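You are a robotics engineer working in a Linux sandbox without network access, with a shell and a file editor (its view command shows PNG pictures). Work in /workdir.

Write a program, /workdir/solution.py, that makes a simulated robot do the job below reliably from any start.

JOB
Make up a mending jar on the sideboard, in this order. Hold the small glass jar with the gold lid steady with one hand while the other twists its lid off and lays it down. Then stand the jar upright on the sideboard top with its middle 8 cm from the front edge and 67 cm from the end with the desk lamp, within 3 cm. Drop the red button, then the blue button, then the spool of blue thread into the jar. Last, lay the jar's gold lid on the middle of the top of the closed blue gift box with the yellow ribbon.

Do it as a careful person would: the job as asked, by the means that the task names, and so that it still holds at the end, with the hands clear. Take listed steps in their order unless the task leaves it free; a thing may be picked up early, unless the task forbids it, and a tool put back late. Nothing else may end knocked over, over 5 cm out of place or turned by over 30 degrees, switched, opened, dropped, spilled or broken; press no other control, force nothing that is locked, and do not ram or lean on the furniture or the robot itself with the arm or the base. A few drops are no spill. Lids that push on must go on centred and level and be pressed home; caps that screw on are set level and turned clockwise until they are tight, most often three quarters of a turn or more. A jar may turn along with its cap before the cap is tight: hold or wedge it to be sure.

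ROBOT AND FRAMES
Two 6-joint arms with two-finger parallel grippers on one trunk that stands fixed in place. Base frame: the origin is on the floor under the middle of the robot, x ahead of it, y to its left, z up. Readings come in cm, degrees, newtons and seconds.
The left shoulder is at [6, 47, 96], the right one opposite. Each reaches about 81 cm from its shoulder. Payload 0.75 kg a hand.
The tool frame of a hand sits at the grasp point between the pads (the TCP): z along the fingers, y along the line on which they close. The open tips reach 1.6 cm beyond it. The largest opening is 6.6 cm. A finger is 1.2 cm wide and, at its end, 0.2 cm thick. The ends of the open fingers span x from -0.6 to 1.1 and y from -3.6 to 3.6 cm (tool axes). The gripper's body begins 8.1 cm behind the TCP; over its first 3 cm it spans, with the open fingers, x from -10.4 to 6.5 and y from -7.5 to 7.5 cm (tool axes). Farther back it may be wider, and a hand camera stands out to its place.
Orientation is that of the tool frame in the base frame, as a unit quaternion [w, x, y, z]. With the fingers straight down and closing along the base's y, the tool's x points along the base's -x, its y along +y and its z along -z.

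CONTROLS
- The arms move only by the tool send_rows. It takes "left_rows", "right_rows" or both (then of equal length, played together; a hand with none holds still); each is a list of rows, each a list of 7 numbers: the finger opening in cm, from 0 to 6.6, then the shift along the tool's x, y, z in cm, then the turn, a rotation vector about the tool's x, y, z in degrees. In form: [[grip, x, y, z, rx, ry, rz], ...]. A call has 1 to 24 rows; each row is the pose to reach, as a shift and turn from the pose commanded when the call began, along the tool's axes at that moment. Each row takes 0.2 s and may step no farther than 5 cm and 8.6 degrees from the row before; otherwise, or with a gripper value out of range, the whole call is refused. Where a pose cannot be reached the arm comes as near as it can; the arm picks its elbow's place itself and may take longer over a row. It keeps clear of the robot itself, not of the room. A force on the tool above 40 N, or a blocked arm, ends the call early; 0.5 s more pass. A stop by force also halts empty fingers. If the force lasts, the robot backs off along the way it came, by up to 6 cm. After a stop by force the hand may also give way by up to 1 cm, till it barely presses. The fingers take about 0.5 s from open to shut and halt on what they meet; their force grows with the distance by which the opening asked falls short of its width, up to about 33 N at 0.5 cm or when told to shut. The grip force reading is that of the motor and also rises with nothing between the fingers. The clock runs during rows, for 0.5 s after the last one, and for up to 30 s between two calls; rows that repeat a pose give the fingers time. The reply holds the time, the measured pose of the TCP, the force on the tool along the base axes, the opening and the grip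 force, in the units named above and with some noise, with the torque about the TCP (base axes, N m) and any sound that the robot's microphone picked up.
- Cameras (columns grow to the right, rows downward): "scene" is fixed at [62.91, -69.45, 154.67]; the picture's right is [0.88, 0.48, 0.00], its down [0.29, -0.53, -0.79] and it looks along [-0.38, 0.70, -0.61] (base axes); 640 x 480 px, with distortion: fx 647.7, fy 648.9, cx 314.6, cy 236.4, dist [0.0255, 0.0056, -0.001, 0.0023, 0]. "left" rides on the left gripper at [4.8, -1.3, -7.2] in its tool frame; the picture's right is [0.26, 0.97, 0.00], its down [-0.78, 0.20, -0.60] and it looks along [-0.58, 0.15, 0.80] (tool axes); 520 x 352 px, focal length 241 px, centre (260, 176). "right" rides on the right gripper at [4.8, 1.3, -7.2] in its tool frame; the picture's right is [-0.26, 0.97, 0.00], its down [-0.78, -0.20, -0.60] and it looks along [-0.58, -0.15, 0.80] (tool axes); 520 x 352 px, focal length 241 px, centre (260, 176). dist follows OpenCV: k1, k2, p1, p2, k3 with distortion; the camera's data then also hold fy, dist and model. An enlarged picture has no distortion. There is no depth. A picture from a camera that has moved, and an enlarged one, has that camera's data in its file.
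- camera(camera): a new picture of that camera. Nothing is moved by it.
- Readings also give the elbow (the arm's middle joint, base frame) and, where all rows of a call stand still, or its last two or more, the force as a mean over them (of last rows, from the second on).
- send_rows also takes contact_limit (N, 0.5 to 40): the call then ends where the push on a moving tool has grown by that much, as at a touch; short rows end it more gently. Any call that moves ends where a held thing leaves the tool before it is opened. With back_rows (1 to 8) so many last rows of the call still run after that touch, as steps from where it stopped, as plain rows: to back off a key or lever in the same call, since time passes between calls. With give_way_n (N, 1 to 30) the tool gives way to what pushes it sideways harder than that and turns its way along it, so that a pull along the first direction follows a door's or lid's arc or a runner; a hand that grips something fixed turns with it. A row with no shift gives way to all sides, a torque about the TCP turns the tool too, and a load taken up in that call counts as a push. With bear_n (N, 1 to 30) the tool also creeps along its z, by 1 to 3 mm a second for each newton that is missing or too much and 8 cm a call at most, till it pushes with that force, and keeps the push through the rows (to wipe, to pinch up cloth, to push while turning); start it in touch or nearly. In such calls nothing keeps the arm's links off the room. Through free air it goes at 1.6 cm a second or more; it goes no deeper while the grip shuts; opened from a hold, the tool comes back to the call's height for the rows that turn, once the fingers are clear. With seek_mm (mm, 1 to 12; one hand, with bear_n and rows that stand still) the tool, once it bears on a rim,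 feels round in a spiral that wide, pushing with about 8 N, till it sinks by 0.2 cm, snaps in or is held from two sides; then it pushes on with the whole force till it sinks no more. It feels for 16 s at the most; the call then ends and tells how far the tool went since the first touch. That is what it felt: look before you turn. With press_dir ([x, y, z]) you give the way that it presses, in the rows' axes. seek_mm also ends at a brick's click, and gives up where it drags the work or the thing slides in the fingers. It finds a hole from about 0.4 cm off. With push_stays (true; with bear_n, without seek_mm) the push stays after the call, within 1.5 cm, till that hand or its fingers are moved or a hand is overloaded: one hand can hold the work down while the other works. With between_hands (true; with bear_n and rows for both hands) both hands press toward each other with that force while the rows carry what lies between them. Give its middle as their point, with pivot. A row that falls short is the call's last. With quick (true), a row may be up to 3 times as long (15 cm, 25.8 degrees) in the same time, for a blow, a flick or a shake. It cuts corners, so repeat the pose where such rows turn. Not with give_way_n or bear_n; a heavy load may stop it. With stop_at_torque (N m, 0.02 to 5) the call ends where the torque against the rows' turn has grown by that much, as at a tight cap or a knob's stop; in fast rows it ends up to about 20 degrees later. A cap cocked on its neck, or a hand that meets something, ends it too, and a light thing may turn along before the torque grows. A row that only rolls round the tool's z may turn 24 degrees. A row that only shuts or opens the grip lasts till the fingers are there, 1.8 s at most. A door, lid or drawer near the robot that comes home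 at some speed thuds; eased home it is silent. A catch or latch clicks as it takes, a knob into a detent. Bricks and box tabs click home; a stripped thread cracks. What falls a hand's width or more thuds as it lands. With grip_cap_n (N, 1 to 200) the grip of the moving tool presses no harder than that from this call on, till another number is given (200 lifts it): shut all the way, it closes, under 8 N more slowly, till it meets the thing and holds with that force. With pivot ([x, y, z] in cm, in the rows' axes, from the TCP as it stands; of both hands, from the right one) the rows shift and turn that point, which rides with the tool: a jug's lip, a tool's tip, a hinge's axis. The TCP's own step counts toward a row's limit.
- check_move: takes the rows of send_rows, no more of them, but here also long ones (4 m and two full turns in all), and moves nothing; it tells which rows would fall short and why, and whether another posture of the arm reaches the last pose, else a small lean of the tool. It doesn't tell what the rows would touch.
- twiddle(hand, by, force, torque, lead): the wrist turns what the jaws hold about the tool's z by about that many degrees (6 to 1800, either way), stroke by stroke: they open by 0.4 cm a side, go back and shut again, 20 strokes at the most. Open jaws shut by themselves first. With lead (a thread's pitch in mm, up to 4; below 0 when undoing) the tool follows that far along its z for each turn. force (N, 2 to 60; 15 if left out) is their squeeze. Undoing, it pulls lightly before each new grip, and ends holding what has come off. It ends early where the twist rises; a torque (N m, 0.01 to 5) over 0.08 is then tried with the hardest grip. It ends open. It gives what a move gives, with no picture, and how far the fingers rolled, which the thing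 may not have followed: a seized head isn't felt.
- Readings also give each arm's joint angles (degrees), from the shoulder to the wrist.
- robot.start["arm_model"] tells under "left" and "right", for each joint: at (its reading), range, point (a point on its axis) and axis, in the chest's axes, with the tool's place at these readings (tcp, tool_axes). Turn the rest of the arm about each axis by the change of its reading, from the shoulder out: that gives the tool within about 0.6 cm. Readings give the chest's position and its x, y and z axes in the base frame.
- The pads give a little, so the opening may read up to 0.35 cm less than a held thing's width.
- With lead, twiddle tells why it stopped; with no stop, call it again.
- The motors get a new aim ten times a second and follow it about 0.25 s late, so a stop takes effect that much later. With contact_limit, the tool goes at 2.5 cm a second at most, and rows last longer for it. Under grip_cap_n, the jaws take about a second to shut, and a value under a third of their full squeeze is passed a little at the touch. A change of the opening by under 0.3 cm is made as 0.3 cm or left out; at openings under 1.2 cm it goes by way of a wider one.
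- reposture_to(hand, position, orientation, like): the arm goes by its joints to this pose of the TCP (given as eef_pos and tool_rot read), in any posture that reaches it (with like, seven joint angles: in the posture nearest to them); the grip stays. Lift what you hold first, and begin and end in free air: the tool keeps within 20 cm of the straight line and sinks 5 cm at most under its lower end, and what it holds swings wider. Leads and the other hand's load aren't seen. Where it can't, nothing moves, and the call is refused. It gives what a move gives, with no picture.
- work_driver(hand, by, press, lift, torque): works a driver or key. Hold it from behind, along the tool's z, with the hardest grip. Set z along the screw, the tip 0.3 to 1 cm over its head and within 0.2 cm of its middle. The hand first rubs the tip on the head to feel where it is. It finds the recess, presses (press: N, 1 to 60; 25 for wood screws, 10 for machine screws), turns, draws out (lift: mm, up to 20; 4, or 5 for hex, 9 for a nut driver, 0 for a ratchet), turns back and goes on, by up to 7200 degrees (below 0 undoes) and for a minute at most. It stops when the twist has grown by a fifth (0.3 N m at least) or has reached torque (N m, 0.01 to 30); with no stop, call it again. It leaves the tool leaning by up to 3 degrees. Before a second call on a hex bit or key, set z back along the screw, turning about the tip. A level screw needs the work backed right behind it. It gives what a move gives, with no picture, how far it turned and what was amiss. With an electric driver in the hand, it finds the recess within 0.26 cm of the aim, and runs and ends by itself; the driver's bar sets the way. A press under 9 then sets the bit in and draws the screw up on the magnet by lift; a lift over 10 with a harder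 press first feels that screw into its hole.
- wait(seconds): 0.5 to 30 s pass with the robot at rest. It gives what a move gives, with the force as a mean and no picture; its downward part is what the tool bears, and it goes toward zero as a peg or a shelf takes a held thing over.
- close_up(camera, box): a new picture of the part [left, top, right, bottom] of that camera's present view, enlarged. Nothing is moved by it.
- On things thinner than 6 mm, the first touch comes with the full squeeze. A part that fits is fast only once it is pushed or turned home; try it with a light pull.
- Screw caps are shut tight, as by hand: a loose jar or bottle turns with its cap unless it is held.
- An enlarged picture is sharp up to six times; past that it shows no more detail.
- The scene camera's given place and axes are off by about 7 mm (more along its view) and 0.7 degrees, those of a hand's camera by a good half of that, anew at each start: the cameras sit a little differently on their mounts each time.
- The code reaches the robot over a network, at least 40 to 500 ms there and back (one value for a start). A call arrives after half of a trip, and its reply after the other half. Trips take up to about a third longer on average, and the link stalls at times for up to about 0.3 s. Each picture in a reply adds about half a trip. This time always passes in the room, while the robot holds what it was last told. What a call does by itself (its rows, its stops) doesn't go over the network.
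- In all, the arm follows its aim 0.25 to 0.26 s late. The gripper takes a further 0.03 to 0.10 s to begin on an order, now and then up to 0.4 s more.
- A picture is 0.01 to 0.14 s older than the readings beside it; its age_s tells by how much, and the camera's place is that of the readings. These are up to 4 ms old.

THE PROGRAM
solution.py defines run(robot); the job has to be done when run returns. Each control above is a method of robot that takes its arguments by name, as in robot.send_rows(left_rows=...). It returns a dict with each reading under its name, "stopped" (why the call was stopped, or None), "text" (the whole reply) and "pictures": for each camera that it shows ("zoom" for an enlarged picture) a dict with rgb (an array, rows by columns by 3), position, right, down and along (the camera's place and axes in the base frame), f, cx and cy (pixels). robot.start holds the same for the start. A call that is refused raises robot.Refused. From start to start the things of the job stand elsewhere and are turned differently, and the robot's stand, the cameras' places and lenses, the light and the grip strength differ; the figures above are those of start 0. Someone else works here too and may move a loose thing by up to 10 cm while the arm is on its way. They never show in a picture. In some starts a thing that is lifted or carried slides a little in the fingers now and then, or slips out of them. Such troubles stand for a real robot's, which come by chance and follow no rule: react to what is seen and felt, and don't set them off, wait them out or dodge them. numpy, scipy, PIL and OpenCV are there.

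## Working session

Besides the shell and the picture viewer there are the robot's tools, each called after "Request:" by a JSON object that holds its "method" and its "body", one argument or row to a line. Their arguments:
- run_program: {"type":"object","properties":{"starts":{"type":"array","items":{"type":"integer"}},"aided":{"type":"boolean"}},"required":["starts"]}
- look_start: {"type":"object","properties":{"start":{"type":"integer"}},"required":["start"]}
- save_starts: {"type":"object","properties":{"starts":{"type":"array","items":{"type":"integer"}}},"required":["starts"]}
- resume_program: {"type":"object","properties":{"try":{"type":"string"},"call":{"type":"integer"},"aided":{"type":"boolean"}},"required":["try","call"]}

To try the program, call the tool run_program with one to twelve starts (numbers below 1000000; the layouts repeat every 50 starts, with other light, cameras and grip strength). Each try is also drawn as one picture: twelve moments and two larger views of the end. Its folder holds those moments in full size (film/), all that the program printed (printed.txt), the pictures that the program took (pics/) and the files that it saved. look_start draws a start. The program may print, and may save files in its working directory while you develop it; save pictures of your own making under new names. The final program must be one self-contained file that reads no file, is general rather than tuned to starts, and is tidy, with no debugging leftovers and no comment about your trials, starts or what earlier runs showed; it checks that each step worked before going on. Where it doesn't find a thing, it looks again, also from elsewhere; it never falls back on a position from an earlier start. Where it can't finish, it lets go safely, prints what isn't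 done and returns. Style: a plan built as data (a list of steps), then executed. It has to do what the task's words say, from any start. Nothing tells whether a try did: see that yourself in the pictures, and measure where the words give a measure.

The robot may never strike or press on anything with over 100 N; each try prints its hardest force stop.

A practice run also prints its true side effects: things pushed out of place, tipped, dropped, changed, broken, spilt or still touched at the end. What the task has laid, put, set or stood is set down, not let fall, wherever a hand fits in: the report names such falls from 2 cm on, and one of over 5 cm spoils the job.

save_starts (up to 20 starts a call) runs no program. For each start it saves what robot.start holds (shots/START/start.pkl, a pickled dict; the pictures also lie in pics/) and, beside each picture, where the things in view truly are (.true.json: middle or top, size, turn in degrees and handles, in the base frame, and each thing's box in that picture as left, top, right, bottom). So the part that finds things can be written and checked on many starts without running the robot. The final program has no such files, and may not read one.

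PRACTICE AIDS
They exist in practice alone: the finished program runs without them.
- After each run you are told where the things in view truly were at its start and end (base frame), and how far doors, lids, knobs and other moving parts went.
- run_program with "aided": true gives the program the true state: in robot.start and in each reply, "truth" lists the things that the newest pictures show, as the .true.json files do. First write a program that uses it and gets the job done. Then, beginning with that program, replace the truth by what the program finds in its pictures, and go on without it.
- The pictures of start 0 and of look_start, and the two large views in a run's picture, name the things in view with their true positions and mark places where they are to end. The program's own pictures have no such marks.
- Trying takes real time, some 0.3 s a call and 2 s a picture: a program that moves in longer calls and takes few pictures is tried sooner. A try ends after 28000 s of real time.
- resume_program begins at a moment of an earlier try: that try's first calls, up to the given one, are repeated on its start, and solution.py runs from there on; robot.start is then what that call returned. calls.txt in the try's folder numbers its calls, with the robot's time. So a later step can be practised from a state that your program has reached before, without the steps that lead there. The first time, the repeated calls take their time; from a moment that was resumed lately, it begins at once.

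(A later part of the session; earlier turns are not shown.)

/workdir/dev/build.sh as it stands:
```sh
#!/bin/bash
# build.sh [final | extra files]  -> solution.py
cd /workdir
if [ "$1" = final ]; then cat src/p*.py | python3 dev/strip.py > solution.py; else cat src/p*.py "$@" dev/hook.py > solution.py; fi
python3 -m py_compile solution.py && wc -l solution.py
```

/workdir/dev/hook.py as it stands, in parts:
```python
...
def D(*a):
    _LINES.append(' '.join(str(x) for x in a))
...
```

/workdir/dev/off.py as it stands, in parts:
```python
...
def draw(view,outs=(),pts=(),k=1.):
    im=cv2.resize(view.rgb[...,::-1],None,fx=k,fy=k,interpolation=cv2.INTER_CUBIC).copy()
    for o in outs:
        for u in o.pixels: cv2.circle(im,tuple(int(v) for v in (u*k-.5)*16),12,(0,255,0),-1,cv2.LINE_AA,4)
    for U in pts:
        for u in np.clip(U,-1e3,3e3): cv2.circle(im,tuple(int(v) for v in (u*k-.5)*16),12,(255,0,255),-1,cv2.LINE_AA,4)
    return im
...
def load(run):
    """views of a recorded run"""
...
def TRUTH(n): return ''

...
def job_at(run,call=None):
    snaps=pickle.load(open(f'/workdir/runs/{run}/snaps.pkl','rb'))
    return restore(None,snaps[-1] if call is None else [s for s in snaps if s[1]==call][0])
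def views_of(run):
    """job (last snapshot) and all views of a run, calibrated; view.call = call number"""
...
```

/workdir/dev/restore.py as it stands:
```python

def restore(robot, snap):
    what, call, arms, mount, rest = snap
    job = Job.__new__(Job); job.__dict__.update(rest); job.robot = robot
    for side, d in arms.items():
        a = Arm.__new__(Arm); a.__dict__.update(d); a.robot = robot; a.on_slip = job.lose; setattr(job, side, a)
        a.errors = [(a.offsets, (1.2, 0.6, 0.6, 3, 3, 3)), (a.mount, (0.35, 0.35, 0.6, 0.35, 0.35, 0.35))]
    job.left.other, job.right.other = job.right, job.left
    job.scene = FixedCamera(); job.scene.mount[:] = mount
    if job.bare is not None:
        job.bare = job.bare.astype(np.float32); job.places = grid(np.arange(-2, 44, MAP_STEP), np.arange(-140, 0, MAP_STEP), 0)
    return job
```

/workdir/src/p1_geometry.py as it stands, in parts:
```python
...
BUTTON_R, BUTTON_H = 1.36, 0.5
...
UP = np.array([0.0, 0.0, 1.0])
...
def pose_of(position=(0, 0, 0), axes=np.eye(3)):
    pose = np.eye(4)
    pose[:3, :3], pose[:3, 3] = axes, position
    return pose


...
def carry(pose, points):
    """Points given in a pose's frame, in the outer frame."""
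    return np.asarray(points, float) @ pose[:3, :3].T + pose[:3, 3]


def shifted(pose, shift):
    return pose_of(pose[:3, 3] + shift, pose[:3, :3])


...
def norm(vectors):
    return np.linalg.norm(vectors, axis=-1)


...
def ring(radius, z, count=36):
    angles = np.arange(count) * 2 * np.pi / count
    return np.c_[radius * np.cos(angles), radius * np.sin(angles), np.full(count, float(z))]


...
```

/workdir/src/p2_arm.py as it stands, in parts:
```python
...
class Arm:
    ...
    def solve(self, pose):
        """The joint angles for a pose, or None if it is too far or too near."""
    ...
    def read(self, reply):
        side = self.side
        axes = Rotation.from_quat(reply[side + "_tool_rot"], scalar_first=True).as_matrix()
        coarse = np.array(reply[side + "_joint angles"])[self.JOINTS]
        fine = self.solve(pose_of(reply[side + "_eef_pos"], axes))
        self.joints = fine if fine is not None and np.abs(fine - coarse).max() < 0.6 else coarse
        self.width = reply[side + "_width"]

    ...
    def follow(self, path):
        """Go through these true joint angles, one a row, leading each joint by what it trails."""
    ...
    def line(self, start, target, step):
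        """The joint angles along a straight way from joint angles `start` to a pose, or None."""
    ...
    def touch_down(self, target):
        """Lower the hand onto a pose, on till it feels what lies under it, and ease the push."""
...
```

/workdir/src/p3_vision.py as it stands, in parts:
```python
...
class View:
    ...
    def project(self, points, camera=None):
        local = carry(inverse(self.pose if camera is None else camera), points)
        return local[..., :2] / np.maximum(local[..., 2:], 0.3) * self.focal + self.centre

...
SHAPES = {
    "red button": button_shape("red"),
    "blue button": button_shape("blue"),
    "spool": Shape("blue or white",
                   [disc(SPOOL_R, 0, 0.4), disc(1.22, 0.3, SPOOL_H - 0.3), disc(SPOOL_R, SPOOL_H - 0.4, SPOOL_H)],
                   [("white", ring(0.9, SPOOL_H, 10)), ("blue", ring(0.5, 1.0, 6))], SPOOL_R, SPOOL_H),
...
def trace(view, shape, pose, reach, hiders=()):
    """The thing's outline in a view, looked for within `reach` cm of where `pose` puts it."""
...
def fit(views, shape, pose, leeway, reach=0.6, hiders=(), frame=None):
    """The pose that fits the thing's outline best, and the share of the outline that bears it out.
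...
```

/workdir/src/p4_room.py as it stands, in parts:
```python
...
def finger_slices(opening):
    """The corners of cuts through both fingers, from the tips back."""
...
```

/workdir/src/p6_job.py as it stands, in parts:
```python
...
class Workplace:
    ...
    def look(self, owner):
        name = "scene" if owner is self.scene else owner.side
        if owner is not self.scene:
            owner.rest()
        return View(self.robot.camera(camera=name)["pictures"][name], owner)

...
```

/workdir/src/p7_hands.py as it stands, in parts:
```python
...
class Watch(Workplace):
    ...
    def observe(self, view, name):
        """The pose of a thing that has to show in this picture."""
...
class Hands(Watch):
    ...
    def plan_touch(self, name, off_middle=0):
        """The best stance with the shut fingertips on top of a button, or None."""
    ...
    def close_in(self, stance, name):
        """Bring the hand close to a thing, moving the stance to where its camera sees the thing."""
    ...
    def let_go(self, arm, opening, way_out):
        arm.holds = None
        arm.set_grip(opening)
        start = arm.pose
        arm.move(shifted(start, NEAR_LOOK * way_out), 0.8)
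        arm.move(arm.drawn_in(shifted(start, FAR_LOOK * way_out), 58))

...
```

Request:
{"method": "run_program", "body": {
  "starts": [150,155,157,159],
  "aided": true
}}

```text
start 150: the program ran to its end; ended at 265 s after 159 calls; force stops 0; side effects: jar small is still touched; picture: runs/032_start150/film.png
truly, at the start (base frame, cm): small honey jar middle [50.0, 13.0, 95.5], turned -90.0 degrees; sideboard top top [54.8, -4.0, 80.0], turned -90.0 degrees; coat button middle [35.6, -0.2, 80.2], turned 148.0 degrees; jar small top [50.0, 13.0, 92.7], turned -90.0 degrees; coat button middle [41.6, -7.3, 80.2], turned 0.0 degrees; thread spool middle [45.6, -16.4, 82.1], turned 152.0 degrees; small honey jar lid middle [50.0, 13.0, 98.2], turned -90.0 degrees; gift box lid middle [50.0, 13.0, 89.7], turned -90.0 degrees; fifty pence till key middle [46.0, -46.4, 93.4], slid to -0.0 (shut 0.0, open 0.4); one pound fifty till key middle [46.0, -52.0, 93.4], slid to -0.0 (shut 0.0, open 0.4); twenty pence till key middle [46.0, -40.8, 93.4], slid to -0.0 (shut 0.0, open 0.4); clear till key middle [46.0, -57.6, 93.4], slid to -0.0 (shut 0.0, open 0.4); cash till key middle [46.0, -63.2, 93.4], slid to -0.0 (shut 0.0, open 0.4); shop till middle [53.0, -52.0, 90.2], turned -90.0 degrees; till drawer middle [47.6, -52.0, 83.2], slid to 0.0 (shut 0.0, open 15.0); gift box middle [50.0, 13.0, 84.8], turned -90.0 degrees
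truly, at the end (base frame, cm): small honey jar middle [42.8, -15.5, 94.2], turned -37.0 degrees; sideboard top top [54.8, -4.0, 80.0], turned -90.0 degrees; jar small top [42.9, -15.4, 91.4], turned -37.0 degrees; coat button middle [41.2, -7.0, 80.2], turned -5.0 degrees; thread spool middle [45.8, -16.8, 82.1], turned 152.0 degrees; small honey jar lid middle [42.8, -15.5, 96.9], turned -37.0 degrees; gift box lid middle [51.1, 12.9, 89.7], turned -85.0 degrees; coin middle [41.0, -16.0, 80.1], turned -90.0 degrees; coin middle [39.0, -20.0, 80.1], turned -90.0 degrees; cash box key middle [53.9, -13.1, 83.6], turned to 0.0 degrees (shut 0.0, open 90.0); coin middle [41.0, -24.0, 80.1], turned -90.0 degrees; coin middle [39.0, -28.0, 80.1], turned -90.0 degrees; cash box lid middle [62.8, -13.0, 87.6], turned to -0.0 degrees (shut 0.0, open 105.0); cash box middle [63.0, -13.0, 82.6], turned -90.0 degrees; twenty pence till key middle [46.0, -40.8, 93.4], slid to -0.0 (shut 0.0, open 0.4); gift box middle [51.0, 13.0, 84.8], turned -86.0 degrees
truly, parts that move: fifty pence till key slides from 0 (shut) to 4 (open) mm: -0 at the start, -0 to -0 on the way, -0 at the end; one pound fifty till key slides from 0 (shut) to 4 (open) mm: -0 at the start, -0 to -0 on the way, -0 at the end; twenty pence till key slides from 0 (shut) to 4 (open) mm: -0 at the start, -0 to -0 on the way, -0 at the end; clear till key slides from 0 (shut) to 4 (open) mm: -0 at the start, -0 to -0 on the way, -0 at the end; cash till key slides from 0 (shut) to 4 (open) mm: -0 at the start, -0 to -0 on the way, -0 at the end; till drawer slides from 0 (shut) to 150 (open) mm: 0 at the start, 0 to 0 on the way, 0 at the end; desk lamp switch slides from 0 (shut) to 2 (open) mm: -0 at the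 start, -0 to -0 on the way, -0 at the end; cash box key turns from 0 (shut) to 90 (open) degrees: 0 at the start, 0 to 0 on the way, 0 at the end
hold the jar steady: the closed jar has slipped out of the fingers

start 155: the program ran to its end; ended at 279 s after 149 calls; force stops 0; side effects: jar small is still touched; picture: runs/032_start155/film.png
truly, at the start (base frame, cm): small honey jar middle [45.0, 3.0, 95.5], turned -90.0 degrees; sideboard top top [49.8, -14.0, 80.0], turned -90.0 degrees; coat button middle [46.5, -10.9, 80.2], turned 71.0 degrees; jar small top [45.0, 3.0, 92.7], turned -90.0 degrees; coat button middle [30.8, -15.4, 80.2], turned 48.0 degrees; thread spool middle [44.2, -20.3, 82.1], turned 78.0 degrees; small honey jar lid middle [45.0, 3.0, 98.2], turned -90.0 degrees; gift box lid middle [45.0, 3.0, 89.7], turned -90.0 degrees; desk lamp middle [50.1, 44.0, 102.8], turned -90.0 degrees; coin middle [36.0, -26.0, 80.1], turned -90.0 degrees; gift box middle [45.0, 3.0, 84.8], turned -90.0 degrees; coin middle [34.0, -30.0, 80.1], turned -90.0 degrees; cash box key middle [48.9, -23.1, 83.6], turned to 0.0 degrees (shut 0.0, open 90.0); coin middle [36.0, -34.0, 80.1], turned -90.0 degrees; cash box lid middle [57.8, -23.0, 87.6], turned to -0.0 degrees (shut 0.0, open 105.0); desk lamp switch middle [57.3, 39.3, 82.2], slid to -0.0 (shut 0.0, open 0.2)
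truly, at the end (base frame, cm): small honey jar middle [40.7, -13.7, 94.5], turned -146.0 degrees; sideboard top top [49.8, -14.0, 80.0], turned -90.0 degrees; coat button middle [46.5, -10.9, 80.2], turned 71.0 degrees; jar small top [40.7, -13.7, 91.7], turned -146.0 degrees; coat button middle [30.8, -15.4, 80.2], turned 48.0 degrees; thread spool middle [44.2, -20.3, 82.1], turned 78.0 degrees; small honey jar lid middle [40.7, -13.7, 97.3], turned -146.0 degrees; gift box lid middle [45.3, 6.8, 89.7], turned -98.0 degrees; cash box key middle [48.9, -23.1, 83.6], turned to 0.0 degrees (shut 0.0, open 90.0); coin middle [36.0, -26.0, 80.1], turned -90.0 degrees; cash box lid middle [57.8, -23.0, 87.6], turned to -0.0 degrees (shut 0.0, open 105.0); coin middle [34.0, -30.0, 80.1], turned -90.0 degrees; gift box middle [45.4, 6.9, 84.8], turned -98.0 degrees; cash box middle [58.0, -23.0, 82.6], turned -90.0 degrees; coin middle [36.0, -34.0, 80.1], turned -90.0 degrees; coin middle [34.0, -38.0, 80.1], turned -90.0 degrees
truly, parts that move: cash box key turns from 0 (shut) to 90 (open) degrees: 0 at the start, 0 to 0 on the way, 0 at the end; cash box lid turns from 0 (shut) to 105 (open) degrees: -0 at the start, -0 to -0 on the way, -0 at the end; desk lamp switch slides from 0 (shut) to 2 (open) mm: -0 at the start, -0 to -0 on the way, -0 at the end; twenty pence till key slides from 0 (shut) to 4 (open) mm: -0 at the start, -0 to -0 on the way, -0 at the end; fifty pence till key slides from 0 (shut) to 4 (open) mm: -0 at the start, -0 to -0 on the way, -0 at the end; one pound fifty till key slides from 0 (shut) to 4 (open) mm: -0 at the start, -0 to -0 on the way, -0 at the end; top sideboard drawer slides from 0 (shut) to 308 (open) mm: 0 at the start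, 0 to 0 on the way, 0 at the end
hold the jar steady: the closed jar has slipped out of the fingers

start 157: the program ran to its end; ended at 269 s after 156 calls; force stops 0; side effects: jar small is still touched; jar small/cap does not stay where it was left; picture: runs/032_start157/film.png
truly, at the start (base frame, cm): small honey jar middle [45.0, 8.0, 95.5], turned -90.0 degrees; sideboard top top [49.8, -9.0, 80.0], turned -90.0 degrees; coat button middle [42.1, -16.7, 80.2], turned -170.0 degrees; jar small top [45.0, 8.0, 92.7], turned -90.0 degrees; coat button middle [43.4, -5.4, 80.2], turned 123.0 degrees; thread spool middle [39.5, -21.8, 82.1], turned -18.0 degrees; small honey jar lid middle [45.0, 8.0, 98.2], turned -90.0 degrees; gift box lid middle [45.0, 8.0, 89.7], turned -90.0 degrees; gift box middle [45.0, 8.0, 84.8], turned -90.0 degrees; coin middle [36.0, -21.0, 80.1], turned -90.0 degrees; coin middle [34.0, -25.0, 80.1], turned -90.0 degrees; cash box key middle [48.9, -18.1, 83.6], turned to 0.0 degrees (shut 0.0, open 90.0); coin middle [36.0, -29.0, 80.1], turned -90.0 degrees; twenty pence till key middle [41.0, -45.8, 93.4], slid to -0.0 (shut 0.0, open 0.4); coin middle [34.0, -33.0, 80.1], turned -90.0 degrees; cash box lid middle [57.7, -18.0, 87.6], turned to -0.0 degrees (shut 0.0, open 105.0)
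truly, at the end (base frame, cm): small honey jar middle [40.8, -12.7, 96.7], turned -78.0 degrees; sideboard top top [49.8, -9.0, 80.0], turned -90.0 degrees; coat button middle [42.3, -17.7, 80.2], turned -168.0 degrees; jar small top [40.8, -12.7, 93.9], turned -78.0 degrees; coat button middle [40.9, -14.4, 80.2], turned 121.0 degrees; thread spool middle [39.5, -21.8, 82.1], turned -18.0 degrees; small honey jar lid middle [40.8, -12.7, 99.4], turned -78.0 degrees; gift box lid middle [45.0, 8.0, 89.7], turned -90.0 degrees; cash box key middle [48.9, -18.1, 83.6], turned to 0.0 degrees (shut 0.0, open 90.0); coin middle [36.0, -21.0, 80.1], turned -90.0 degrees; cash box lid middle [57.7, -18.0, 87.6], turned to -0.0 degrees (shut 0.0, open 105.0); coin middle [34.0, -25.0, 80.1], turned -90.0 degrees; coin middle [36.0, -29.0, 80.1], turned -90.0 degrees; cash box middle [58.0, -18.0, 82.6], turned -90.0 degrees; gift box middle [45.0, 8.0, 84.8], turned -90.0 degrees; coin middle [34.0, -33.0, 80.1], turned -90.0 degrees
truly, parts that move: cash box key turns from 0 (shut) to 90 (open) degrees: 0 at the start, 0 to 0 on the way, 0 at the end; twenty pence till key slides from 0 (shut) to 4 (open) mm: -0 at the start, -0 to -0 on the way, -0 at the end; cash box lid turns from 0 (shut) to 105 (open) degrees: -0 at the start, -0 to -0 on the way, -0 at the end; fifty pence till key slides from 0 (shut) to 4 (open) mm: -0 at the start, -0 to -0 on the way, -0 at the end; one pound fifty till key slides from 0 (shut) to 4 (open) mm: -0 at the start, -0 to -0 on the way, -0 at the end; clear till key slides from 0 (shut) to 4 (open) mm: -0 at the start, -0 to -0 on the way, -0 at the end; desk lamp switch slides from 0 (shut) to 2 (open) mm: -0 at the start, -0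 to -0 on the way, -0 at the end; top sideboard drawer slides from 0 (shut) to 308 (open) mm: 0 at the start, 0 to 0 on the way, 0 at the end
hold the jar steady: the closed jar has slipped out of the fingers

start 159: the program ran to its end; ended at 194 s after 93 calls; force stops 0; side effects: jar small is still touched; picture: runs/032_start159/film.png
truly, at the start (base frame, cm): small honey jar middle [40.0, 18.0, 95.5], turned -90.0 degrees; coat button middle [52.1, 8.9, 80.2], turned -44.0 degrees; coat button middle [36.5, -14.4, 80.2], turned 42.0 degrees; thread spool middle [40.3, -6.8, 82.1], turned -127.0 degrees; small honey jar lid middle [40.0, 18.0, 98.2], turned -90.0 degrees; gift box lid middle [40.0, 18.0, 89.7], turned -90.0 degrees; one pound fifty till key middle [36.0, -47.0, 93.4], slid to -0.0 (shut 0.0, open 0.4); fifty pence till key middle [36.0, -41.4, 93.4], slid to -0.0 (shut 0.0, open 0.4); clear till key middle [36.0, -52.6, 93.4], slid to -0.0 (shut 0.0, open 0.4); twenty pence till key middle [36.0, -35.8, 93.4], slid to -0.0 (shut 0.0, open 0.4); cash till key middle [36.0, -58.2, 93.4], slid to -0.0 (shut 0.0, open 0.4); shop till middle [43.0, -47.0, 90.2], turned -90.0 degrees; till drawer middle [37.6, -47.0, 83.2], slid to 0.0 (shut 0.0, open 15.0); gift box middle [40.0, 18.0, 84.8], turned -90.0 degrees; coin middle [29.0, -23.0, 80.1], turned -90.0 degrees
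truly, at the end (base frame, cm): small honey jar middle [35.7, -8.3, 94.3], turned 173.0 degrees; sideboard top top [44.8, 1.0, 80.0], turned -90.0 degrees; coat button middle [52.1, 8.9, 80.2], turned -44.0 degrees; jar small top [35.5, -8.3, 91.5], turned 173.0 degrees; coat button middle [36.5, -14.4, 80.2], turned 42.0 degrees; thread spool middle [40.3, -6.8, 82.1], turned -127.0 degrees; small honey jar lid middle [35.9, -8.3, 97.0], turned 173.0 degrees; gift box lid middle [39.9, 20.1, 89.7], turned -98.0 degrees; cash box key middle [43.9, -8.1, 83.6], turned to 0.0 degrees (shut 0.0, open 90.0); coin middle [31.0, -11.0, 80.1], turned -90.0 degrees; coin middle [29.0, -15.0, 80.1], turned -90.0 degrees; coin middle [31.0, -19.0, 80.1], turned -90.0 degrees; cash box lid middle [52.8, -8.0, 87.6], turned to -0.0 degrees (shut 0.0, open 105.0); coin middle [29.0, -23.0, 80.1], turned -90.0 degrees; cash box middle [53.0, -8.0, 82.6], turned -90.0 degrees; twenty pence till key middle [36.0, -35.8, 93.4], slid to -0.0 (shut 0.0, open 0.4)
truly, parts that move: one pound fifty till key slides from 0 (shut) to 4 (open) mm: -0 at the start, -0 to -0 on the way, -0 at the end; fifty pence till key slides from 0 (shut) to 4 (open) mm: -0 at the start, -0 to -0 on the way, -0 at the end; clear till key slides from 0 (shut) to 4 (open) mm: -0 at the start, -0 to -0 on the way, -0 at the end; twenty pence till key slides from 0 (shut) to 4 (open) mm: -0 at the start, -0 to -0 on the way, -0 at the end; cash till key slides from 0 (shut) to 4 (open) mm: -0 at the start, -0 to -0 on the way, -0 at the end; till drawer slides from 0 (shut) to 150 (open) mm: 0 at the start, 0 to 0 on the way, 0 at the end; desk lamp switch slides from 0 (shut) to 2 (open) mm: -0 at the start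, -0 to -0 on the way, -0 at the end; cash box lid turns from 0 (shut) to 105 (open) degrees: -0 at the start, -0 to -0 on the way, -0 at the end
hold the jar steady: the closed jar has slipped out of the fingers
```

```bash
cd /workdir; cat dev/off.py; cat dev/resume.sh; sed -n 1,26p runs/030_start114/dbg.txt | cut -c1-260; ls runs/030_start114/pics | sed -n 30,60p | tr '\n' ' '
```

```text
# offline harness
import sys,pickle,glob,json,os,time
sys.path.insert(0,'/workdir/dev'); from mont import mont; from truth import *
for f in sorted(glob.glob('/workdir/src/p*.py')): exec(compile(open(f).read(),f,'exec'))
np.set_printoptions(precision=2,suppress=True,linewidth=200)
class Fake:
    def __init__(s,st): s.start=st
def start_of(s): return pickle.load(open(f'/workdir/shots/{s}/start.pkl','rb'))
def draw(view,outs=(),pts=(),k=1.):
    im=cv2.resize(view.rgb[...,::-1],None,fx=k,fy=k,interpolation=cv2.INTER_CUBIC).copy()
    for o in outs:
        for u in o.pixels: cv2.circle(im,tuple(int(v) for v in (u*k-.5)*16),12,(0,255,0),-1,cv2.LINE_AA,4)
    for U in pts:
        for u in np.clip(U,-1e3,3e3): cv2.circle(im,tuple(int(v) for v in (u*k-.5)*16),12,(255,0,255),-1,cv2.LINE_AA,4)
    return im
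def D(*a): print(*a)
def load(run):
    """views of a recorded run"""
    st,log=pickle.load(open(f'/workdir/runs/{run}/rec.pkl','rb'));rb=Fake(st)
    own={'left':Arm(rb,'left',None),'right':Arm(rb,'right',None),'scene':FixedCamera()}
    views=[View(st['pictures'][c],own[c]) for c in own]
    for v in views: v.call=0;v.truth=st.get('truth')
    for i,(n,kw,r) in enumerate(log):
        if 'left_eef_pos' in r: own['left'].read(r);own['right'].read(r)
        for k,p in (r.get('pictures') or {}).items():
            v=View(p,own[kw['camera']]);v.call=i+1;v.truth=r.get('truth');views.append(v)
    return own,views,log
def TRUTH(n): return ''

def SNAP(*a): return ''
exec(open('/workdir/dev/restore.py').read())
def job_at(run,call=None):
    snaps=pickle.load(open(f'/workdir/runs/{run}/snaps.pkl','rb'))
    return restore(None,snaps[-1] if call is None else [s for s in snaps if s[1]==call][0])
def views_of(run):
    """job (last snapshot) and all views of a run, calibrated; view.call = call number"""
    job=job_at(run);st,log=pickle.load(open(f'/workdir/runs/{run}/rec.pkl','rb'));own={'left':job.left,'right':job.right,'scene':job.scene};views=[]
    for i,(n,kw,r) in enumerate(log):
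        if 'left_eef_pos' in r: job.left.read(r);job.right.read(r)
        for k,p in (r.get('pictures') or {}).items():
            v=View(p,own[kw['camera']]);v.call=i+1;v.truth=r.get('truth');views.append(v)
    return job,views
#!/bin/bash
# resume.sh run call -> solution.py that goes on from the snapshot taken at that call
cd /workdir
python3 - "$1" "$2" <<'P'
import sys,pickle,zlib,base64
snap=[s for s in pickle.load(open(f'runs/{sys.argv[1]}/snaps.pkl','rb')) if s[1]==int(sys.argv[2])][0]
blob=base64.b64encode(zlib.compress(pickle.dumps(snap))).decode()
open('dev/_res.py','w').write(open('dev/restore.py').read()+f"""
CALL0 = {snap[1]}
def run(robot):
    import pickle,zlib,base64
    snap = pickle.loads(zlib.decompress(base64.b64decode('{blob}')))
    execute(restore(robot, snap), PLAN[[p[0] for p in PLAN].index(snap[0]):])
""")
P
dev/build.sh dev/_res.py $3
== survey the sideboard 0
travel left [ 16.34  32.24 113.99] 1 2.5 4.2 [ 55. -31. 103.  -0. 108.  -0.]
travel right [ 16.34 -32.28 113.99] 1 2.5 4.2 [ 55. -31. 103.  -0. 108.   0.]
travel left [ 19.29  26.38 108.  ] 1 1.8 3.5 [ 76. -19. 109. -24.  98. 108.]
travel left [ 48.37  23.9  108.  ] 1 1.0 2.7 [  25.   22.   57.    8.   96. -112.]
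travel left [ 37.47  11.22 108.  ] 1 1.1 2.8 [49. 21. 57. -0. 97. 41.]
travel left [ 16.31   4.39 108.  ] 1 1.7 3.4 [ 87.   9.  78. -24.  85.  73.]
travel left [ 41.6   12.02 108.  ] 1 1.3 3.0 [ 40.  22.  58.  10.  90. -73.]
travel left [ 24.17   7.86 108.  ] 1 1.5 3.2 [66. -2. 93. -2. 65.  4.]
travel left [ 16.34  32.24 113.99] 1 1.9 3.6 [ 55. -31. 103.   0. 108.  -0.]
travel right [ 20.   -11.36 108.  ] 1 2.1 3.8 [ 78.  -1.  90. -19.  85.  71.]
travel right [ 23.01 -17.97 108.  ] 1 1.6 3.3 [ 62. -23. 114.  -4.  59.   8.]
travel right [ 28.98 -19.64 108.  ] 1 1.0 2.7 [ 40. -13. 103.  19.  72. -14.]
travel right [ 26.1  -18.74 108.  ] 1 0.8 2.5 [ 63. -20. 111. -16.  62.  -1.]
travel right [ 29.58 -15.02 108.  ] 1 1.0 2.7 [54.  4. 81. -0. 90.  3.]
travel right [ 16.34 -32.28 113.99] 1 1.6 3.3 [ 55. -31. 103.  -0. 108.   0.]
gift box [46.29 11.98 80.  ] 7.8
closed jar [45.72 13.02 92.3 ] 9.8
red button [55.62  8.67 80.  ] 5.6
spool [36.6  -8.64 80.  ] 6.9
blue button [ 32.22 -14.5   80.  ] 6.5
calib [ 1.5   0.82 -0.77 -3.42 -1.02 -1.22] [-0.07 -0.2   0.45  0.17  0.24  0.07] [ 0.32  0.17  0.3  -1.71 -0.78  5.52] [ 0.36  0.2  -0.44 -0.26 -0.28  0.12]
cash box 0.92560637
till 0.82749224
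{'gift box': (array([45.36, 12.84, 80.  ]), np.float64(-0.6)), 'closed jar': (array([45.37, 12.87, 92.22]), np.float64(0.0)), 'red button': (array([55.35,  8.55, 80.  ]), np.float64(0.0)), 'spool': (array([36.12, -8.25, 80.  ]), np.float64(0.0)), 'blue button'
== see that the small things can be got at 42
051_right.png 059_left.json 059_left.png 060_scene.json 060_scene.png 063_left.json 063_left.png 069_left.json 069_left.png 074_left.json 074_left.png 080_right.json 080_right.png 081_scene.json 081_scene.png 084_right.json 084_right.png 098_right.json 098_right.png 103_right.json 103_right.png 104_scene.json 104_scene.png 116_right.json 116_right.png 121_right.json 121_right.png 122_scene.json 122_scene.png 126_right.json 126_right.png 
```

```bash
cd /workdir; grep -v -E "^   (settle|light)|^travel" runs/032_start157/dbg.txt | sed -n 10,60p | cut -c1-200
```

```text
{'gift box': (array([44.51,  7.35, 80.  ]), np.float64(-0.7)), 'closed jar': (array([44.52,  7.33, 92.26]), np.float64(0.0)), 'red button': (array([ 41.21, -17.3 ,  80.  ]), np.float64(0.0)), 'spool':
== hold the jar steady 42
pick closed jar ('left', array([44.05,  7.33, 94.63]), np.float64(85.0), 6.6, np.float64(1.6), np.float64(0.97), array([-1.  ,  0.  ,  0.09]))
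spot closed jar [44.36  7.35 92.22] [-0.16  0.02 -0.03] 0.52 [([45.0, 8.0], 92.3, 0)]
spot closed jar [44.33  7.37 92.22] [-0.03  0.02 -0.  ] 0.65 [([45.0, 8.0], 92.3, 0)]
width 5.54 [-0.06  0.05 -0.06]
lift [0. 0. 2.] [0. 0. 0. 0.]
grasp closed jar [0.07 0.02 0.12] 0.1 0.6 [44.41  7.3  94.09] [([45.0, 7.9], 94.1, 0)]
release closed jar (array([ 39.47, -12.76,  95.24]), np.float64(2.2), np.float64(0.52), array([-0.86,  0.51,  0.09]))
INJECT closed jar left carry [41.98 -3.34 96.99]
TROUBLE the closed jar has slipped out of the fingers 62
== hold the jar steady 62
  level closed jar [ 43.74 -18.83  82.8 ] [-0.01  1.    0.  ] [0.86 0.92 0.95 0.71]
  leaning closed jar [ 43.75 -18.83  82.93] [-0.01  1.   -0.03] [0.84 0.9  0.95 0.71]
recognise closed jar [43.59 -7.54 82.8 ] [ 0.01 -1.   -0.  ] [0.86 0.92 0.95 0.71] [([44.5, -10.0], 78.8, 90)]
MOVED blue button [ 39.87 -14.95  80.  ] [42.68 -6.02 80.  ] [([42.3, -17.7], 80.0, 0), ([40.9, -14.4], 80.0, 0)]
pick closed jar ('right', array([ 43.56, -11.94,  82.99]), np.float64(44.0), 6.6, np.float64(0.4), np.float64(2.17), array([-0.33, -0.62,  0.71]))
spot closed jar [43.66 -7.59 82.8 ] [ 0.07 -0.05  0.  ] 0.93 [([44.5, -10.0], 78.8, 90)]
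spot closed jar [43.59 -7.58 82.8 ] [-0.07  0.01  0.  ] 0.9 [([44.5, -10.0], 78.8, 90)]
width 5.36 [0.06 0.   0.18]
lift [0. 0. 2.] [0.01 0.   0.   0.  ]
grasp closed jar [ 0.07 -0.01  0.04] 0.7 0.83 [43.92 -7.62 84.56] [([44.8, -10.1], 80.5, 90)]
release closed jar (array([34.06, 14.79, 84.46]), np.float64(1.2), np.float64(0.98), array([-0.72, -0.34,  0.61]))
grasp closed jar [-0.07 -0.    0.08] 0.6 0.82 [34.57 15.08 82.13] [([35.1, 15.7], 82.3, 1)]
   touch 0.35 [ 0.01  0.01 -0.17]
   touch 0.75 [ 0.02  0.12 -0.19]
spot closed jar [33.91 14.93 80.  ] [-0.56 -0.25  0.  ] 0.8 [([35.0, 15.8], 80.0, 0)]
pick closed jar ('left', array([33.99, 14.86, 84.52]), np.float64(16.0), 6.6, np.float64(2.2), np.float64(0.17), array([-0.19,  0.19,  0.96]))
spot closed jar [34.69 15.32 80.  ] [0.78 0.39 0.  ] 0.9 [([35.0, 15.8], 80.0, 0)]
spot closed jar [34.73 15.37 80.  ] [0.04 0.05 0.  ] 0.8 [([35.0, 15.8], 80.0, 0)]
width 5.54 [ 0.06  0.02 -0.01]
lift [-0.8   1.39  2.  ] [0. 0. 0. 0.]
grasp closed jar [-0.03  0.03 -0.01] 1.3 0.58 [33.88 16.74 81.7 ] [([34.1, 17.2], 81.7, 1)]
release closed jar (array([44.5 ,  7.22, 96.81]), np.float64(3.1), np.float64(0.09), array([-0.18,  0.18,  0.97]))
grasp closed jar [ 0.06 -0.01 -0.01] 0.7 0.48 [44.32  7.32 94.21] [([44.8, 7.8], 94.2, 1)]
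   touch 0.35 [ 0.1  -0.15 -0.07]
spot closed jar [44.38  7.23 92.49] [-0.14  0.06  0.19] 0.62 [([44.9, 7.7], 92.3, 0)]
pick closed jar ('left', array([43.91,  7.23, 94.86]), np.float64(85.0), 6.6, np.float64(1.8), np.float64(0.97), array([-1.  ,  0.  ,  0.09]))
spot closed jar [44.22  7.12 92.26] [-0.17 -0.11 -0.23] 0.98 [([44.9, 7.7], 92.3, 0)]
spot closed jar [44.28  7.11 92.22] [ 0.07 -0.01 -0.04] 0.72 [([44.9, 7.7], 92.3, 0)]
width 5.38 [ 0.03 -0.   -0.  ]
lift [0. 0. 2.] [0. 0. 0. 0.]
grasp closed jar [0.09 0.01 0.12] 0.2 0.6 [44.36  6.92 94.41] [([45.0, 7.6], 94.5, 0)]
release closed jar (array([ 39.52, -12.82,  95.3 ]), np.float64(2.2), np.float64(0.52), array([-0.86,  0.51,  0.09]))
grasp closed jar [0.02 0.   0.08] 0.8 0.4 [ 40.02 -13.24  93.34] [([40.8, -12.7], 93.4, 0)]
cpu 21 calls 156
```

```bash
cd /workdir; cat > dev/t20.py <<'E'
exec(open('/workdir/dev/off.py').read())
job,views=views_of('030_start114')
job0=job_at('030_start114',130)
vs=[v for v in views if 130<v.call<165 and v.on_hand]
ims=[]
for v in vs[:6]:
    tr=[t for t in v.truth if t['name']=='coat button' and t['centre'][0]>50]
    p=pose_of(np.r_[tr[0]['centre'][:2],80]) if tr else job0.things['red button']
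    pose,s=fit([v],SHAPES['red button'],p,(0.6,0.6,0,0,0,0),0.7)
    o=trace(v,SHAPES['red button'],pose,0.1)
    print(v.call,v.owner.side,pose[:3,3],p[:3,3],s,v.pose[:3,3],v.pose[:3,2])
    ims.append(draw(v,[o],[v.project(carry(pose,ring(BUTTON_R,0.5,18)))]))
cv2.imwrite('dev/m1.png',np.vstack([np.hstack(ims[:3]),np.hstack(ims[3:6])]))
E
python3 dev/t20.py
```

```text
136 left [55.39  8.77 80.  ] [55.   8.8 80. ] 0.8863636363636364 [55.39 18.07 92.69] [ 0.23 -0.42 -0.88]
141 left [55.43  8.72 80.  ] [55.   8.8 80. ] 0.4736842105263158 [54.37 14.75 90.35] [ 0.24 -0.42 -0.87]
152 left [55.28  9.65 80.  ] [54.9  9.2 80. ] 0.59375 [54.99 30.35 92.16] [ 0.23 -0.43 -0.87]
157 left [55.4   9.43 80.  ] [54.9  9.2 80. ] 0.6153846153846153 [62.51 21.51 88.43] [-0.66 -0.72 -0.21]
161 left [55.43  9.43 80.  ] [54.9  9.2 80. ] 0.45098039215686275 [61.34 18.12 85.6 ] [-0.66 -0.72 -0.21]Traceback (most recent call last):
  File "/workdir/dev/t20.py", line 13, in <module>
    cv2.imwrite('dev/m1.png',np.vstack([np.hstack(ims[:3]),np.hstack(ims[3:6])]))
                             ~~~~~~~~~^^^^^^^^^^^^^^^^^^^^^^^^^^^^^^^^^^^^^^^^^^
    return _nx.concatenate(arrs, 0, dtype=dtype, casting=casting)
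           ~~~~~~~~~~~~~~~^^^^^^^^^^^^^^^^^^^^^^^^^^^^^^^^^^^^^^^
ValueError: all the input array dimensions except for the concatenation axis must match exactly, but along dimension 1, the array at index 0 has size 1560 and the array at index 1 has size 1040
```

```bash
cd /workdir; for f in $(grep -l dragged runs/*/dbg.txt); do echo $f; grep -E -B2 -A1 "^dragged" $f | grep -E "^dragged|^spot|touch" | tail -8 | cut -c1-150; done; python3 - <<'E'
import pickle
st,log=pickle.load(open('/workdir/runs/030_start114/rec.pkl','rb'))
for i in range(141,152):
    n,kw,r=log[i]
    print(i+1,n,len(kw.get('left_rows',[])),r.get('left_eef_pos'),r.get('left_force'),r.get('left_width'))
E
```

```text
runs/020_start13/dbg.txt
   touch 0.35 [ 0.04 -0.07 -0.23]
   touch 0.75 [ 0.15 -0.2  -0.25]
dragged [2.45 7.03 0.59] [2.53 7.66 0.  ]
spot red button [53.52 12.27 80.  ] [0.03 0.94 0.  ] 0.73 [([53.8, 11.9], 80.0, 0), ([36.1, -13.2], 80.0, 0)]
runs/021_start14/dbg.txt
spot red button [55.19  9.24 80.  ] [-0.57 -8.9   0.  ] 0.53 [([54.8, 9.2], 80.0, 0), ([31.7, -14.2], 80.0, 0)]
   touch 0.35 [-0.09 -0.11 -0.17]
   touch 0.75 [ 0.02 -0.24 -0.19]
dragged [0.7  8.92 0.08] [1.08 9.85 0.  ]
spot red button [55.17  9.24 80.  ] [-0.69 -8.69  0.  ] 0.94 [([54.8, 9.2], 80.0, 0), ([31.7, -14.2], 80.0, 0)]
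   touch 0.35 [0.2  0.   0.06]
dragged [ 0.95  9.51 -0.14] [1.11 9.86 0.  ]
spot red button [55.73  9.37 80.  ] [-0.41 -8.92  0.  ] 0.28 [([54.8, 9.8], 80.0, 0), ([31.7, -14.2], 80.0, 0)]
runs/021_start66/dbg.txt
   touch 0.35 [ 0.05  0.09 -0.06]
dragged [-0.03 -6.06  0.59] [ 0.04 -6.53  0.  ]
spot red button [43.86  1.14 80.  ] [-0.16 -0.32  0.  ] 1.0 [([43.6, 0.8], 80.0, 0), ([41.9, -12.7], 80.0, 0)]
runs/022_start14/dbg.txt
dragged [-0.04  0.01  0.57] [0.01 0.11 0.  ]
dragged [0.05 0.6  0.57] [0.09 1.06 0.  ]
dragged [0.17 2.35 0.1 ] [0.23 2.65 0.  ]
runs/023_start14/dbg.txt
   touch 0.35 [-0.04  0.   -0.18]
   touch 0.75 [ 0.15 -0.09 -0.21]
dragged [0.28 9.26 0.08] [ 0.84 10.23  0.  ] 0.613336357817313 [ 0.51 -0.6  -0.62]
spot red button [55.6  13.69 80.  ] [-0.12 -4.39  0.  ] 0.89 [([55.2, 13.8], 80.0, 0), ([31.7, -14.2], 80.0, 0)]
   touch 0.35 [ 0.02 -0.2  -0.11]
   touch 0.75 [ 0.02 -0.23 -0.17]
dragged [0.61 4.87 0.61] [0.67 5.4  0.  ] 1.5414930180192814 [ 0.57 -0.37 -0.73]
spot red button [56.3  19.43 80.  ] [0.05 0.98 0.  ] 0.73 [([55.9, 19.6], 80.0, 0), ([31.7, -14.2], 80.0, 0)]
runs/024_start69/dbg.txt
   touch 0.35 [-0.01  0.08 -0.18]
   touch 0.75 [ 0.07  0.2  -0.2 ]
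dragged [ 0.34 -6.03  0.57] [ 0.41 -6.44  0.  ] 1.5777520003646028 [-0.05  0.47 -0.88]
spot blue button [49.35 -6.18 80.  ] [-0.12 -0.45  0.  ] 1.0 [([41.8, -1.4], 80.4, 0), ([49.6, -6.6], 80.0, 0)]
runs/030_start113/dbg.txt
   touch 0.35 [ 0.1  -0.11 -0.08]
dragged [1.63 8.31 0.55] [1.83 8.69 0.  ] 1.604821222220523 [-0.39  0.57 -0.73]
spot red button [52.6  13.03 80.  ] [-0.11  0.65  0.  ] 0.72 [([53.0, 12.9], 80.0, 0), ([36.1, -13.2], 80.0, 0)]
runs/030_start114/dbg.txt
   touch 0.35 [-0.01 -0.1  -0.18]
   touch 0.75 [ 0.17 -0.19 -0.18]
dragged [ 1.88 10.84  0.03] [ 2.31 11.55  0.  ] 1.0876725829648253 [-0.47  0.6  -0.64]
spot red button [56.96 21.54 80.  ] [0. 0. 0.] 0.0 [([54.1, 10.5], 80.0, 0), ([31.7, -14.2], 80.0, 0)]
   touch 0.35 [ 0.2  -0.12 -0.11]
   touch 0.75 [ 0.1  -0.05 -0.31]
dragged [ 0.48 10.25  0.55] [ 0.69 10.72  0.  ] 1.0637895440111083 [ 0.09  0.75 -0.65]
spot red button [55.21 21.19 80.  ] [0.03 0.21 0.  ] 0.74 [([54.6, 21.1], 80.0, 0), ([31.7, -14.2], 80.0, 0)]
142 send_rows 4 [56.58, 10.17, 83.72] [-28.7, 12.2, 4.9] 0.0
143 send_rows 1 [56.44, 10.02, 83.51] [26.6, -9.6, -5.0] 0.0
144 send_rows 3 [56.5, 9.95, 83.1] [-12.4, 4.1, 4.7] 0.0
145 send_rows 1 [56.52, 9.95, 83.08] [-19.6, 6.6, 4.8] 0.0
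146 send_rows 24 [56.04, 20.41, 82.39] [22.8, -6.8, -7.6] 0.0
147 send_rows 3 [56.0, 21.88, 82.38] [23.6, -6.4, -6.0] 0.0
148 send_rows 2 [56.03, 22.0, 82.37] [21.4, -5.5, -8.0] 0.0
149 send_rows 4 [56.44, 24.2, 83.44] [-2.9, -0.6, -8.0] 0.0
150 send_rows 4 [57.19, 27.32, 86.23] [-0.4, -0.9, -10.2] 0.0
151 wait 0 [57.22, 27.35, 86.32] [1.7, -1.6, -10.0] 0.0
152 camera 0 None None None
```

```bash
cd /workdir; grep -n -A12 "^touch plan" runs/030_start114/dbg.txt | tail -22 | grep -v settle | cut -c1-200; cat > dev/x_d.py <<'E'

def _drags(self):
    name = "red button"
    for off, press in ((-0.6, 0.6), (0, 0.6), (0.5, 0.6), (0, 1.2), (-0.6, 1.2)):
        shift = np.array([0.1, 1.5, 0])
        stance = self.plan_touch(name, off * shift / norm(shift))
        arm, seen = stance.arm, self.close_in(stance, name)
        before = TRUTH(name)
        arm.touch_down(stance.pose)
        view = self.look(arm)
        tips = carry(arm.pose, finger_slices(0)[:, 0].reshape(-1, 3))
        D('EXP tip', tips[tips[:, 2].argmin()] - seen[:3, 3], stance.pose[2, :3], len(REC.log))
        pressed = shifted(arm.pose, -press * UP)
        arm.follow(arm.line(arm.solve(pressed), shifted(pressed, shift), 0.5) or [])
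        view = self.look(arm)
        D('EXP', off, press, arm.pose[:3, 3] - pressed[:3, 3], before[0], TRUTH(name), len(REC.log))
        self.let_go(arm, 0, stance.way_out)
        self.observe(self.look(arm), name)
PLAN = [("drop the red button into the jar", _drags, ())]
ATTEMPTS = 1
E
dev/resume.sh 030_start114 130 dev/x_d.py
```

```text
211-   touch 0.35 [-0.01 -0.1  -0.18]
212-   touch 0.75 [ 0.17 -0.19 -0.18]
213-dragged [ 1.88 10.84  0.03] [ 2.31 11.55  0.  ] 1.0876725829648253 [-0.47  0.6  -0.64]
214-spot red button [56.96 21.54 80.  ] [0. 0. 0.] 0.0 [([54.1, 10.5], 80.0, 0), ([31.7, -14.2], 80.0, 0)]
215-TROUBLE the red button is not where it was 327
216-== drop the red button into the jar 327
--
233:touch plan ('left', array([-0.26, -0.71, -0.65]), np.float64(1.0637895440111083), np.float64(0.8704056712484839)) -inf
234-travel left [57.06 16.3  86.3 ] 7 -0.1 1.6 [ 16.  61.  40.  49.  85. 162.]
235-spot red button [54.61 10.53 80.  ] [0.02 0.17 0.  ] 0.65 [([54.1, 10.5], 80.0, 0), ([31.7, -14.2], 80.0, 0)]
237-spot red button [54.7  10.73 80.  ] [0.09 0.19 0.  ] 0.37 [([54.1, 10.5], 80.0, 0), ([31.7, -14.2], 80.0, 0)]
241-   touch 0.35 [ 0.2  -0.12 -0.11]
242-   touch 0.75 [ 0.1  -0.05 -0.31]
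243-dragged [ 0.48 10.25  0.55] [ 0.69 10.72  0.  ] 1.0637895440111083 [ 0.09  0.75 -0.65]
244-spot red button [55.21 21.19 80.  ] [0.03 0.21 0.  ] 0.74 [([54.6, 21.1], 80.0, 0), ([31.7, -14.2], 80.0, 0)]
245-pick red button ('left', array([55.22, 21.29, 81.75]), np.float64(24.0), 4.4, np.float64(1.8), np.float64(0.61), array([0.07, 0.4 , 0.91]))
2005 solution.py
```

Request:
{"method": "resume_program", "body": {
  "try": "030_start114",
  "call": 130,
  "aided": true
}}

```text
start 114: the program ran to its end; ended at 384 s after 130 calls; force stops 0; side effects: none; picture: runs/033_start114/film.png
truly, at the start (base frame, cm): small honey jar middle [45.0, 13.0, 95.5], turned -90.0 degrees; sideboard top top [49.8, -4.0, 80.0], turned -90.0 degrees; coat button middle [55.0, 8.8, 80.2], turned -142.0 degrees; jar small top [45.0, 13.0, 92.7], turned -90.0 degrees; coat button middle [31.7, -14.2, 80.2], turned 97.0 degrees; thread spool middle [36.0, -8.1, 82.1], turned 66.0 degrees; small honey jar lid middle [45.0, 13.0, 98.2], turned -90.0 degrees; gift box lid middle [45.0, 13.0, 89.7], turned -90.0 degrees; fifty pence till key middle [41.0, -46.4, 93.4], slid to -0.0 (shut 0.0, open 0.4); one pound fifty till key middle [41.0, -52.0, 93.4], slid to -0.0 (shut 0.0, open 0.4); twenty pence till key middle [41.0, -40.8, 93.4], slid to -0.0 (shut 0.0, open 0.4); clear till key middle [41.0, -57.6, 93.4], slid to -0.0 (shut 0.0, open 0.4); cash till key middle [41.0, -63.2, 93.4], slid to -0.0 (shut 0.0, open 0.4); shop till middle [48.0, -52.0, 90.2], turned -90.0 degrees; till drawer middle [42.6, -52.0, 83.2], slid to 0.0 (shut 0.0, open 15.0); gift box middle [45.0, 13.0, 84.8], turned -90.0 degrees
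truly, at the end (base frame, cm): small honey jar middle [36.9, -1.3, 83.2], turned -110.0 degrees; sideboard top top [49.8, -4.0, 80.0], turned -90.0 degrees; coat button middle [55.2, 11.5, 80.2], turned -141.0 degrees; jar small top [36.9, -1.3, 80.4], turned -110.0 degrees; coat button middle [31.7, -14.2, 80.2], turned 97.0 degrees; thread spool middle [36.0, -8.1, 82.1], turned 66.0 degrees; small honey jar lid middle [42.6, -23.5, 80.8], turned 130.0 degrees; gift box lid middle [45.0, 13.0, 89.7], turned -90.0 degrees; gift box middle [45.0, 13.0, 84.8], turned -90.0 degrees; desk lamp cord middle [66.3, 25.8, 81.9]; cash box lid middle [57.8, -13.0, 87.6], turned to -0.0 degrees (shut 0.0, open 105.0); cash box middle [58.0, -13.0, 82.6], turned -90.0 degrees; cash box key middle [48.9, -13.1, 83.6], turned to 0.0 degrees (shut 0.0, open 90.0); twenty pence till key middle [41.0, -40.8, 93.4], slid to -0.0 (shut 0.0, open 0.4); top sideboard drawer middle [43.2, -4.0, 63.0], slid to 0.0 (shut 0.0, open 30.8); fifty pence till key middle [41.0, -46.4, 93.4], slid to -0.0 (shut 0.0, open 0.4)
truly, parts that move: fifty pence till key slides from 0 (shut) to 4 (open) mm: -0 at the start, -0 to -0 on the way, -0 at the end; one pound fifty till key slides from 0 (shut) to 4 (open) mm: -0 at the start, -0 to -0 on the way, -0 at the end; twenty pence till key slides from 0 (shut) to 4 (open) mm: -0 at the start, -0 to -0 on the way, -0 at the end; clear till key slides from 0 (shut) to 4 (open) mm: -0 at the start, -0 to -0 on the way, -0 at the end; cash till key slides from 0 (shut) to 4 (open) mm: -0 at the start, -0 to -0 on the way, -0 at the end; till drawer slides from 0 (shut) to 150 (open) mm: 0 at the start, 0 to 0 on the way, 0 at the end; cash box key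 turns from 0 (shut) to 90 (open) degrees: 0 at the start, 0 to 0 on the way, 0 at the end; cash box lid turns from 0 (shut) to 105 (open) degrees: -0 at the start, -0 to -0 on the way, -0 at the end
```

```bash
cd /workdir; grep -E "EXP|TROUBLE|touch|Error" runs/033_start114/dbg.txt | cut -c1-200; ls runs/033_start114/pics | tr '\n' ' '
```

```text
   touch 0.35 [ 0.04 -0.02 -0.17]
   touch 0.75 [ 0.12 -0.11 -0.23]
EXP tip [ 0.4  -0.86  0.27] [ 0.47 -0.62 -0.63] 22
EXP -0.6 0.6 [0.08 1.02 0.62] ([55.0, 8.8], 80.0, 0) [([55.1, 9.8], 80.0, 0), ([31.7, -14.2], 80.0, 0)] 25
   touch 0.35 [ 0.01 -0.02  0.11]
EXP tip [0.12 0.23 0.56] [-0.53  0.59 -0.61] 49
EXP 0 0.6 [ 0.07  1.4  -0.11] ([55.2, 10.3], 80.0, 0) [([55.2, 10.3], 80.0, 0), ([31.7, -14.2], 80.0, 0)] 52
   touch 0.35 [-0.01  0.07 -0.17]
   touch 0.75 [ 0.23 -0.03 -0.22]
EXP tip [0.64 0.5  0.28] [-0.51  0.59 -0.63] 74
EXP 0.5 0.6 [0.03 1.16 0.14] ([55.2, 10.3], 80.0, 0) [([55.2, 10.3], 80.0, 0), ([31.7, -14.2], 80.0, 0)] 77
   touch 0.35 [0.06 0.01 0.01]
EXP tip [0.29 0.14 0.45] [-0.54  0.57 -0.62] 99
EXP 0 1.2 [0.2  1.36 0.65] ([55.2, 10.3], 80.0, 0) [([55.2, 10.3], 80.0, 0), ([31.7, -14.2], 80.0, 0)] 102
   touch 0.35 [ 0.05  0.01 -0.19]
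   touch 0.75 [ 0.09 -0.12 -0.21]
EXP tip [ 0.22 -0.53  0.29] [-0.53  0.58 -0.62] 122
EXP -0.6 1.2 [-0.01  0.77  1.14] ([55.2, 10.3], 80.0, 0) [([55.1, 11.1], 80.0, 0), ([31.7, -14.2], 80.0, 0)] 125
156_right.json 156_right.png 163_left.json 163_left.png 164_scene.json 164_scene.png 168_left.json 168_left.png 180_left.json 180_left.png 183_left.json 183_left.png 188_left.json 188_left.png 194_left.json 194_left.png 195_scene.json 195_scene.png 198_left.json 198_left.png 208_left.json 208_left.png 212_left.json 212_left.png 217_left.json 217_left.png 220_left.json 220_left.png 221_scene.json 221_scene.png 225_left.json 225_left.png 234_left.json 234_left.png 237_left.json 237_left.png 243_left.json 243_left.png 246_left.json 246_left.png 247_scene.json 247_scene.png 250_left.json 250_left.png 260_left.json 260_left.png 263_left.json 263_left.png 269_left.json 269_left.png 272_left.json 272_left.png 273_scene.json 273_scene.png 276_left.json 276_left.png 284_left.json 284_left.png 287_left.json 287_left.png 293_left.json 293_left.png 
```

```bash
cd /workdir; python3 - <<'E'
import cv2,numpy as np
fs=[180,183,208,212,234,237,260,263,284,287]
ims=[cv2.imread(f'runs/033_start114/pics/{f}_left.png') for f in fs]
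out=[]
for f,im in zip(fs,ims):
    c=cv2.resize(im[130:300,190:390],None,fx=1.6,fy=1.6,interpolation=cv2.INTER_CUBIC)
    cv2.putText(c,str(f),(5,20),0,0.7,(255,255,255),2);out.append(c)
cv2.imwrite('dev/m1.png',np.vstack([np.hstack(out[0::2]),np.hstack(out[1::2])]))
E
```

```text
(no output)
```

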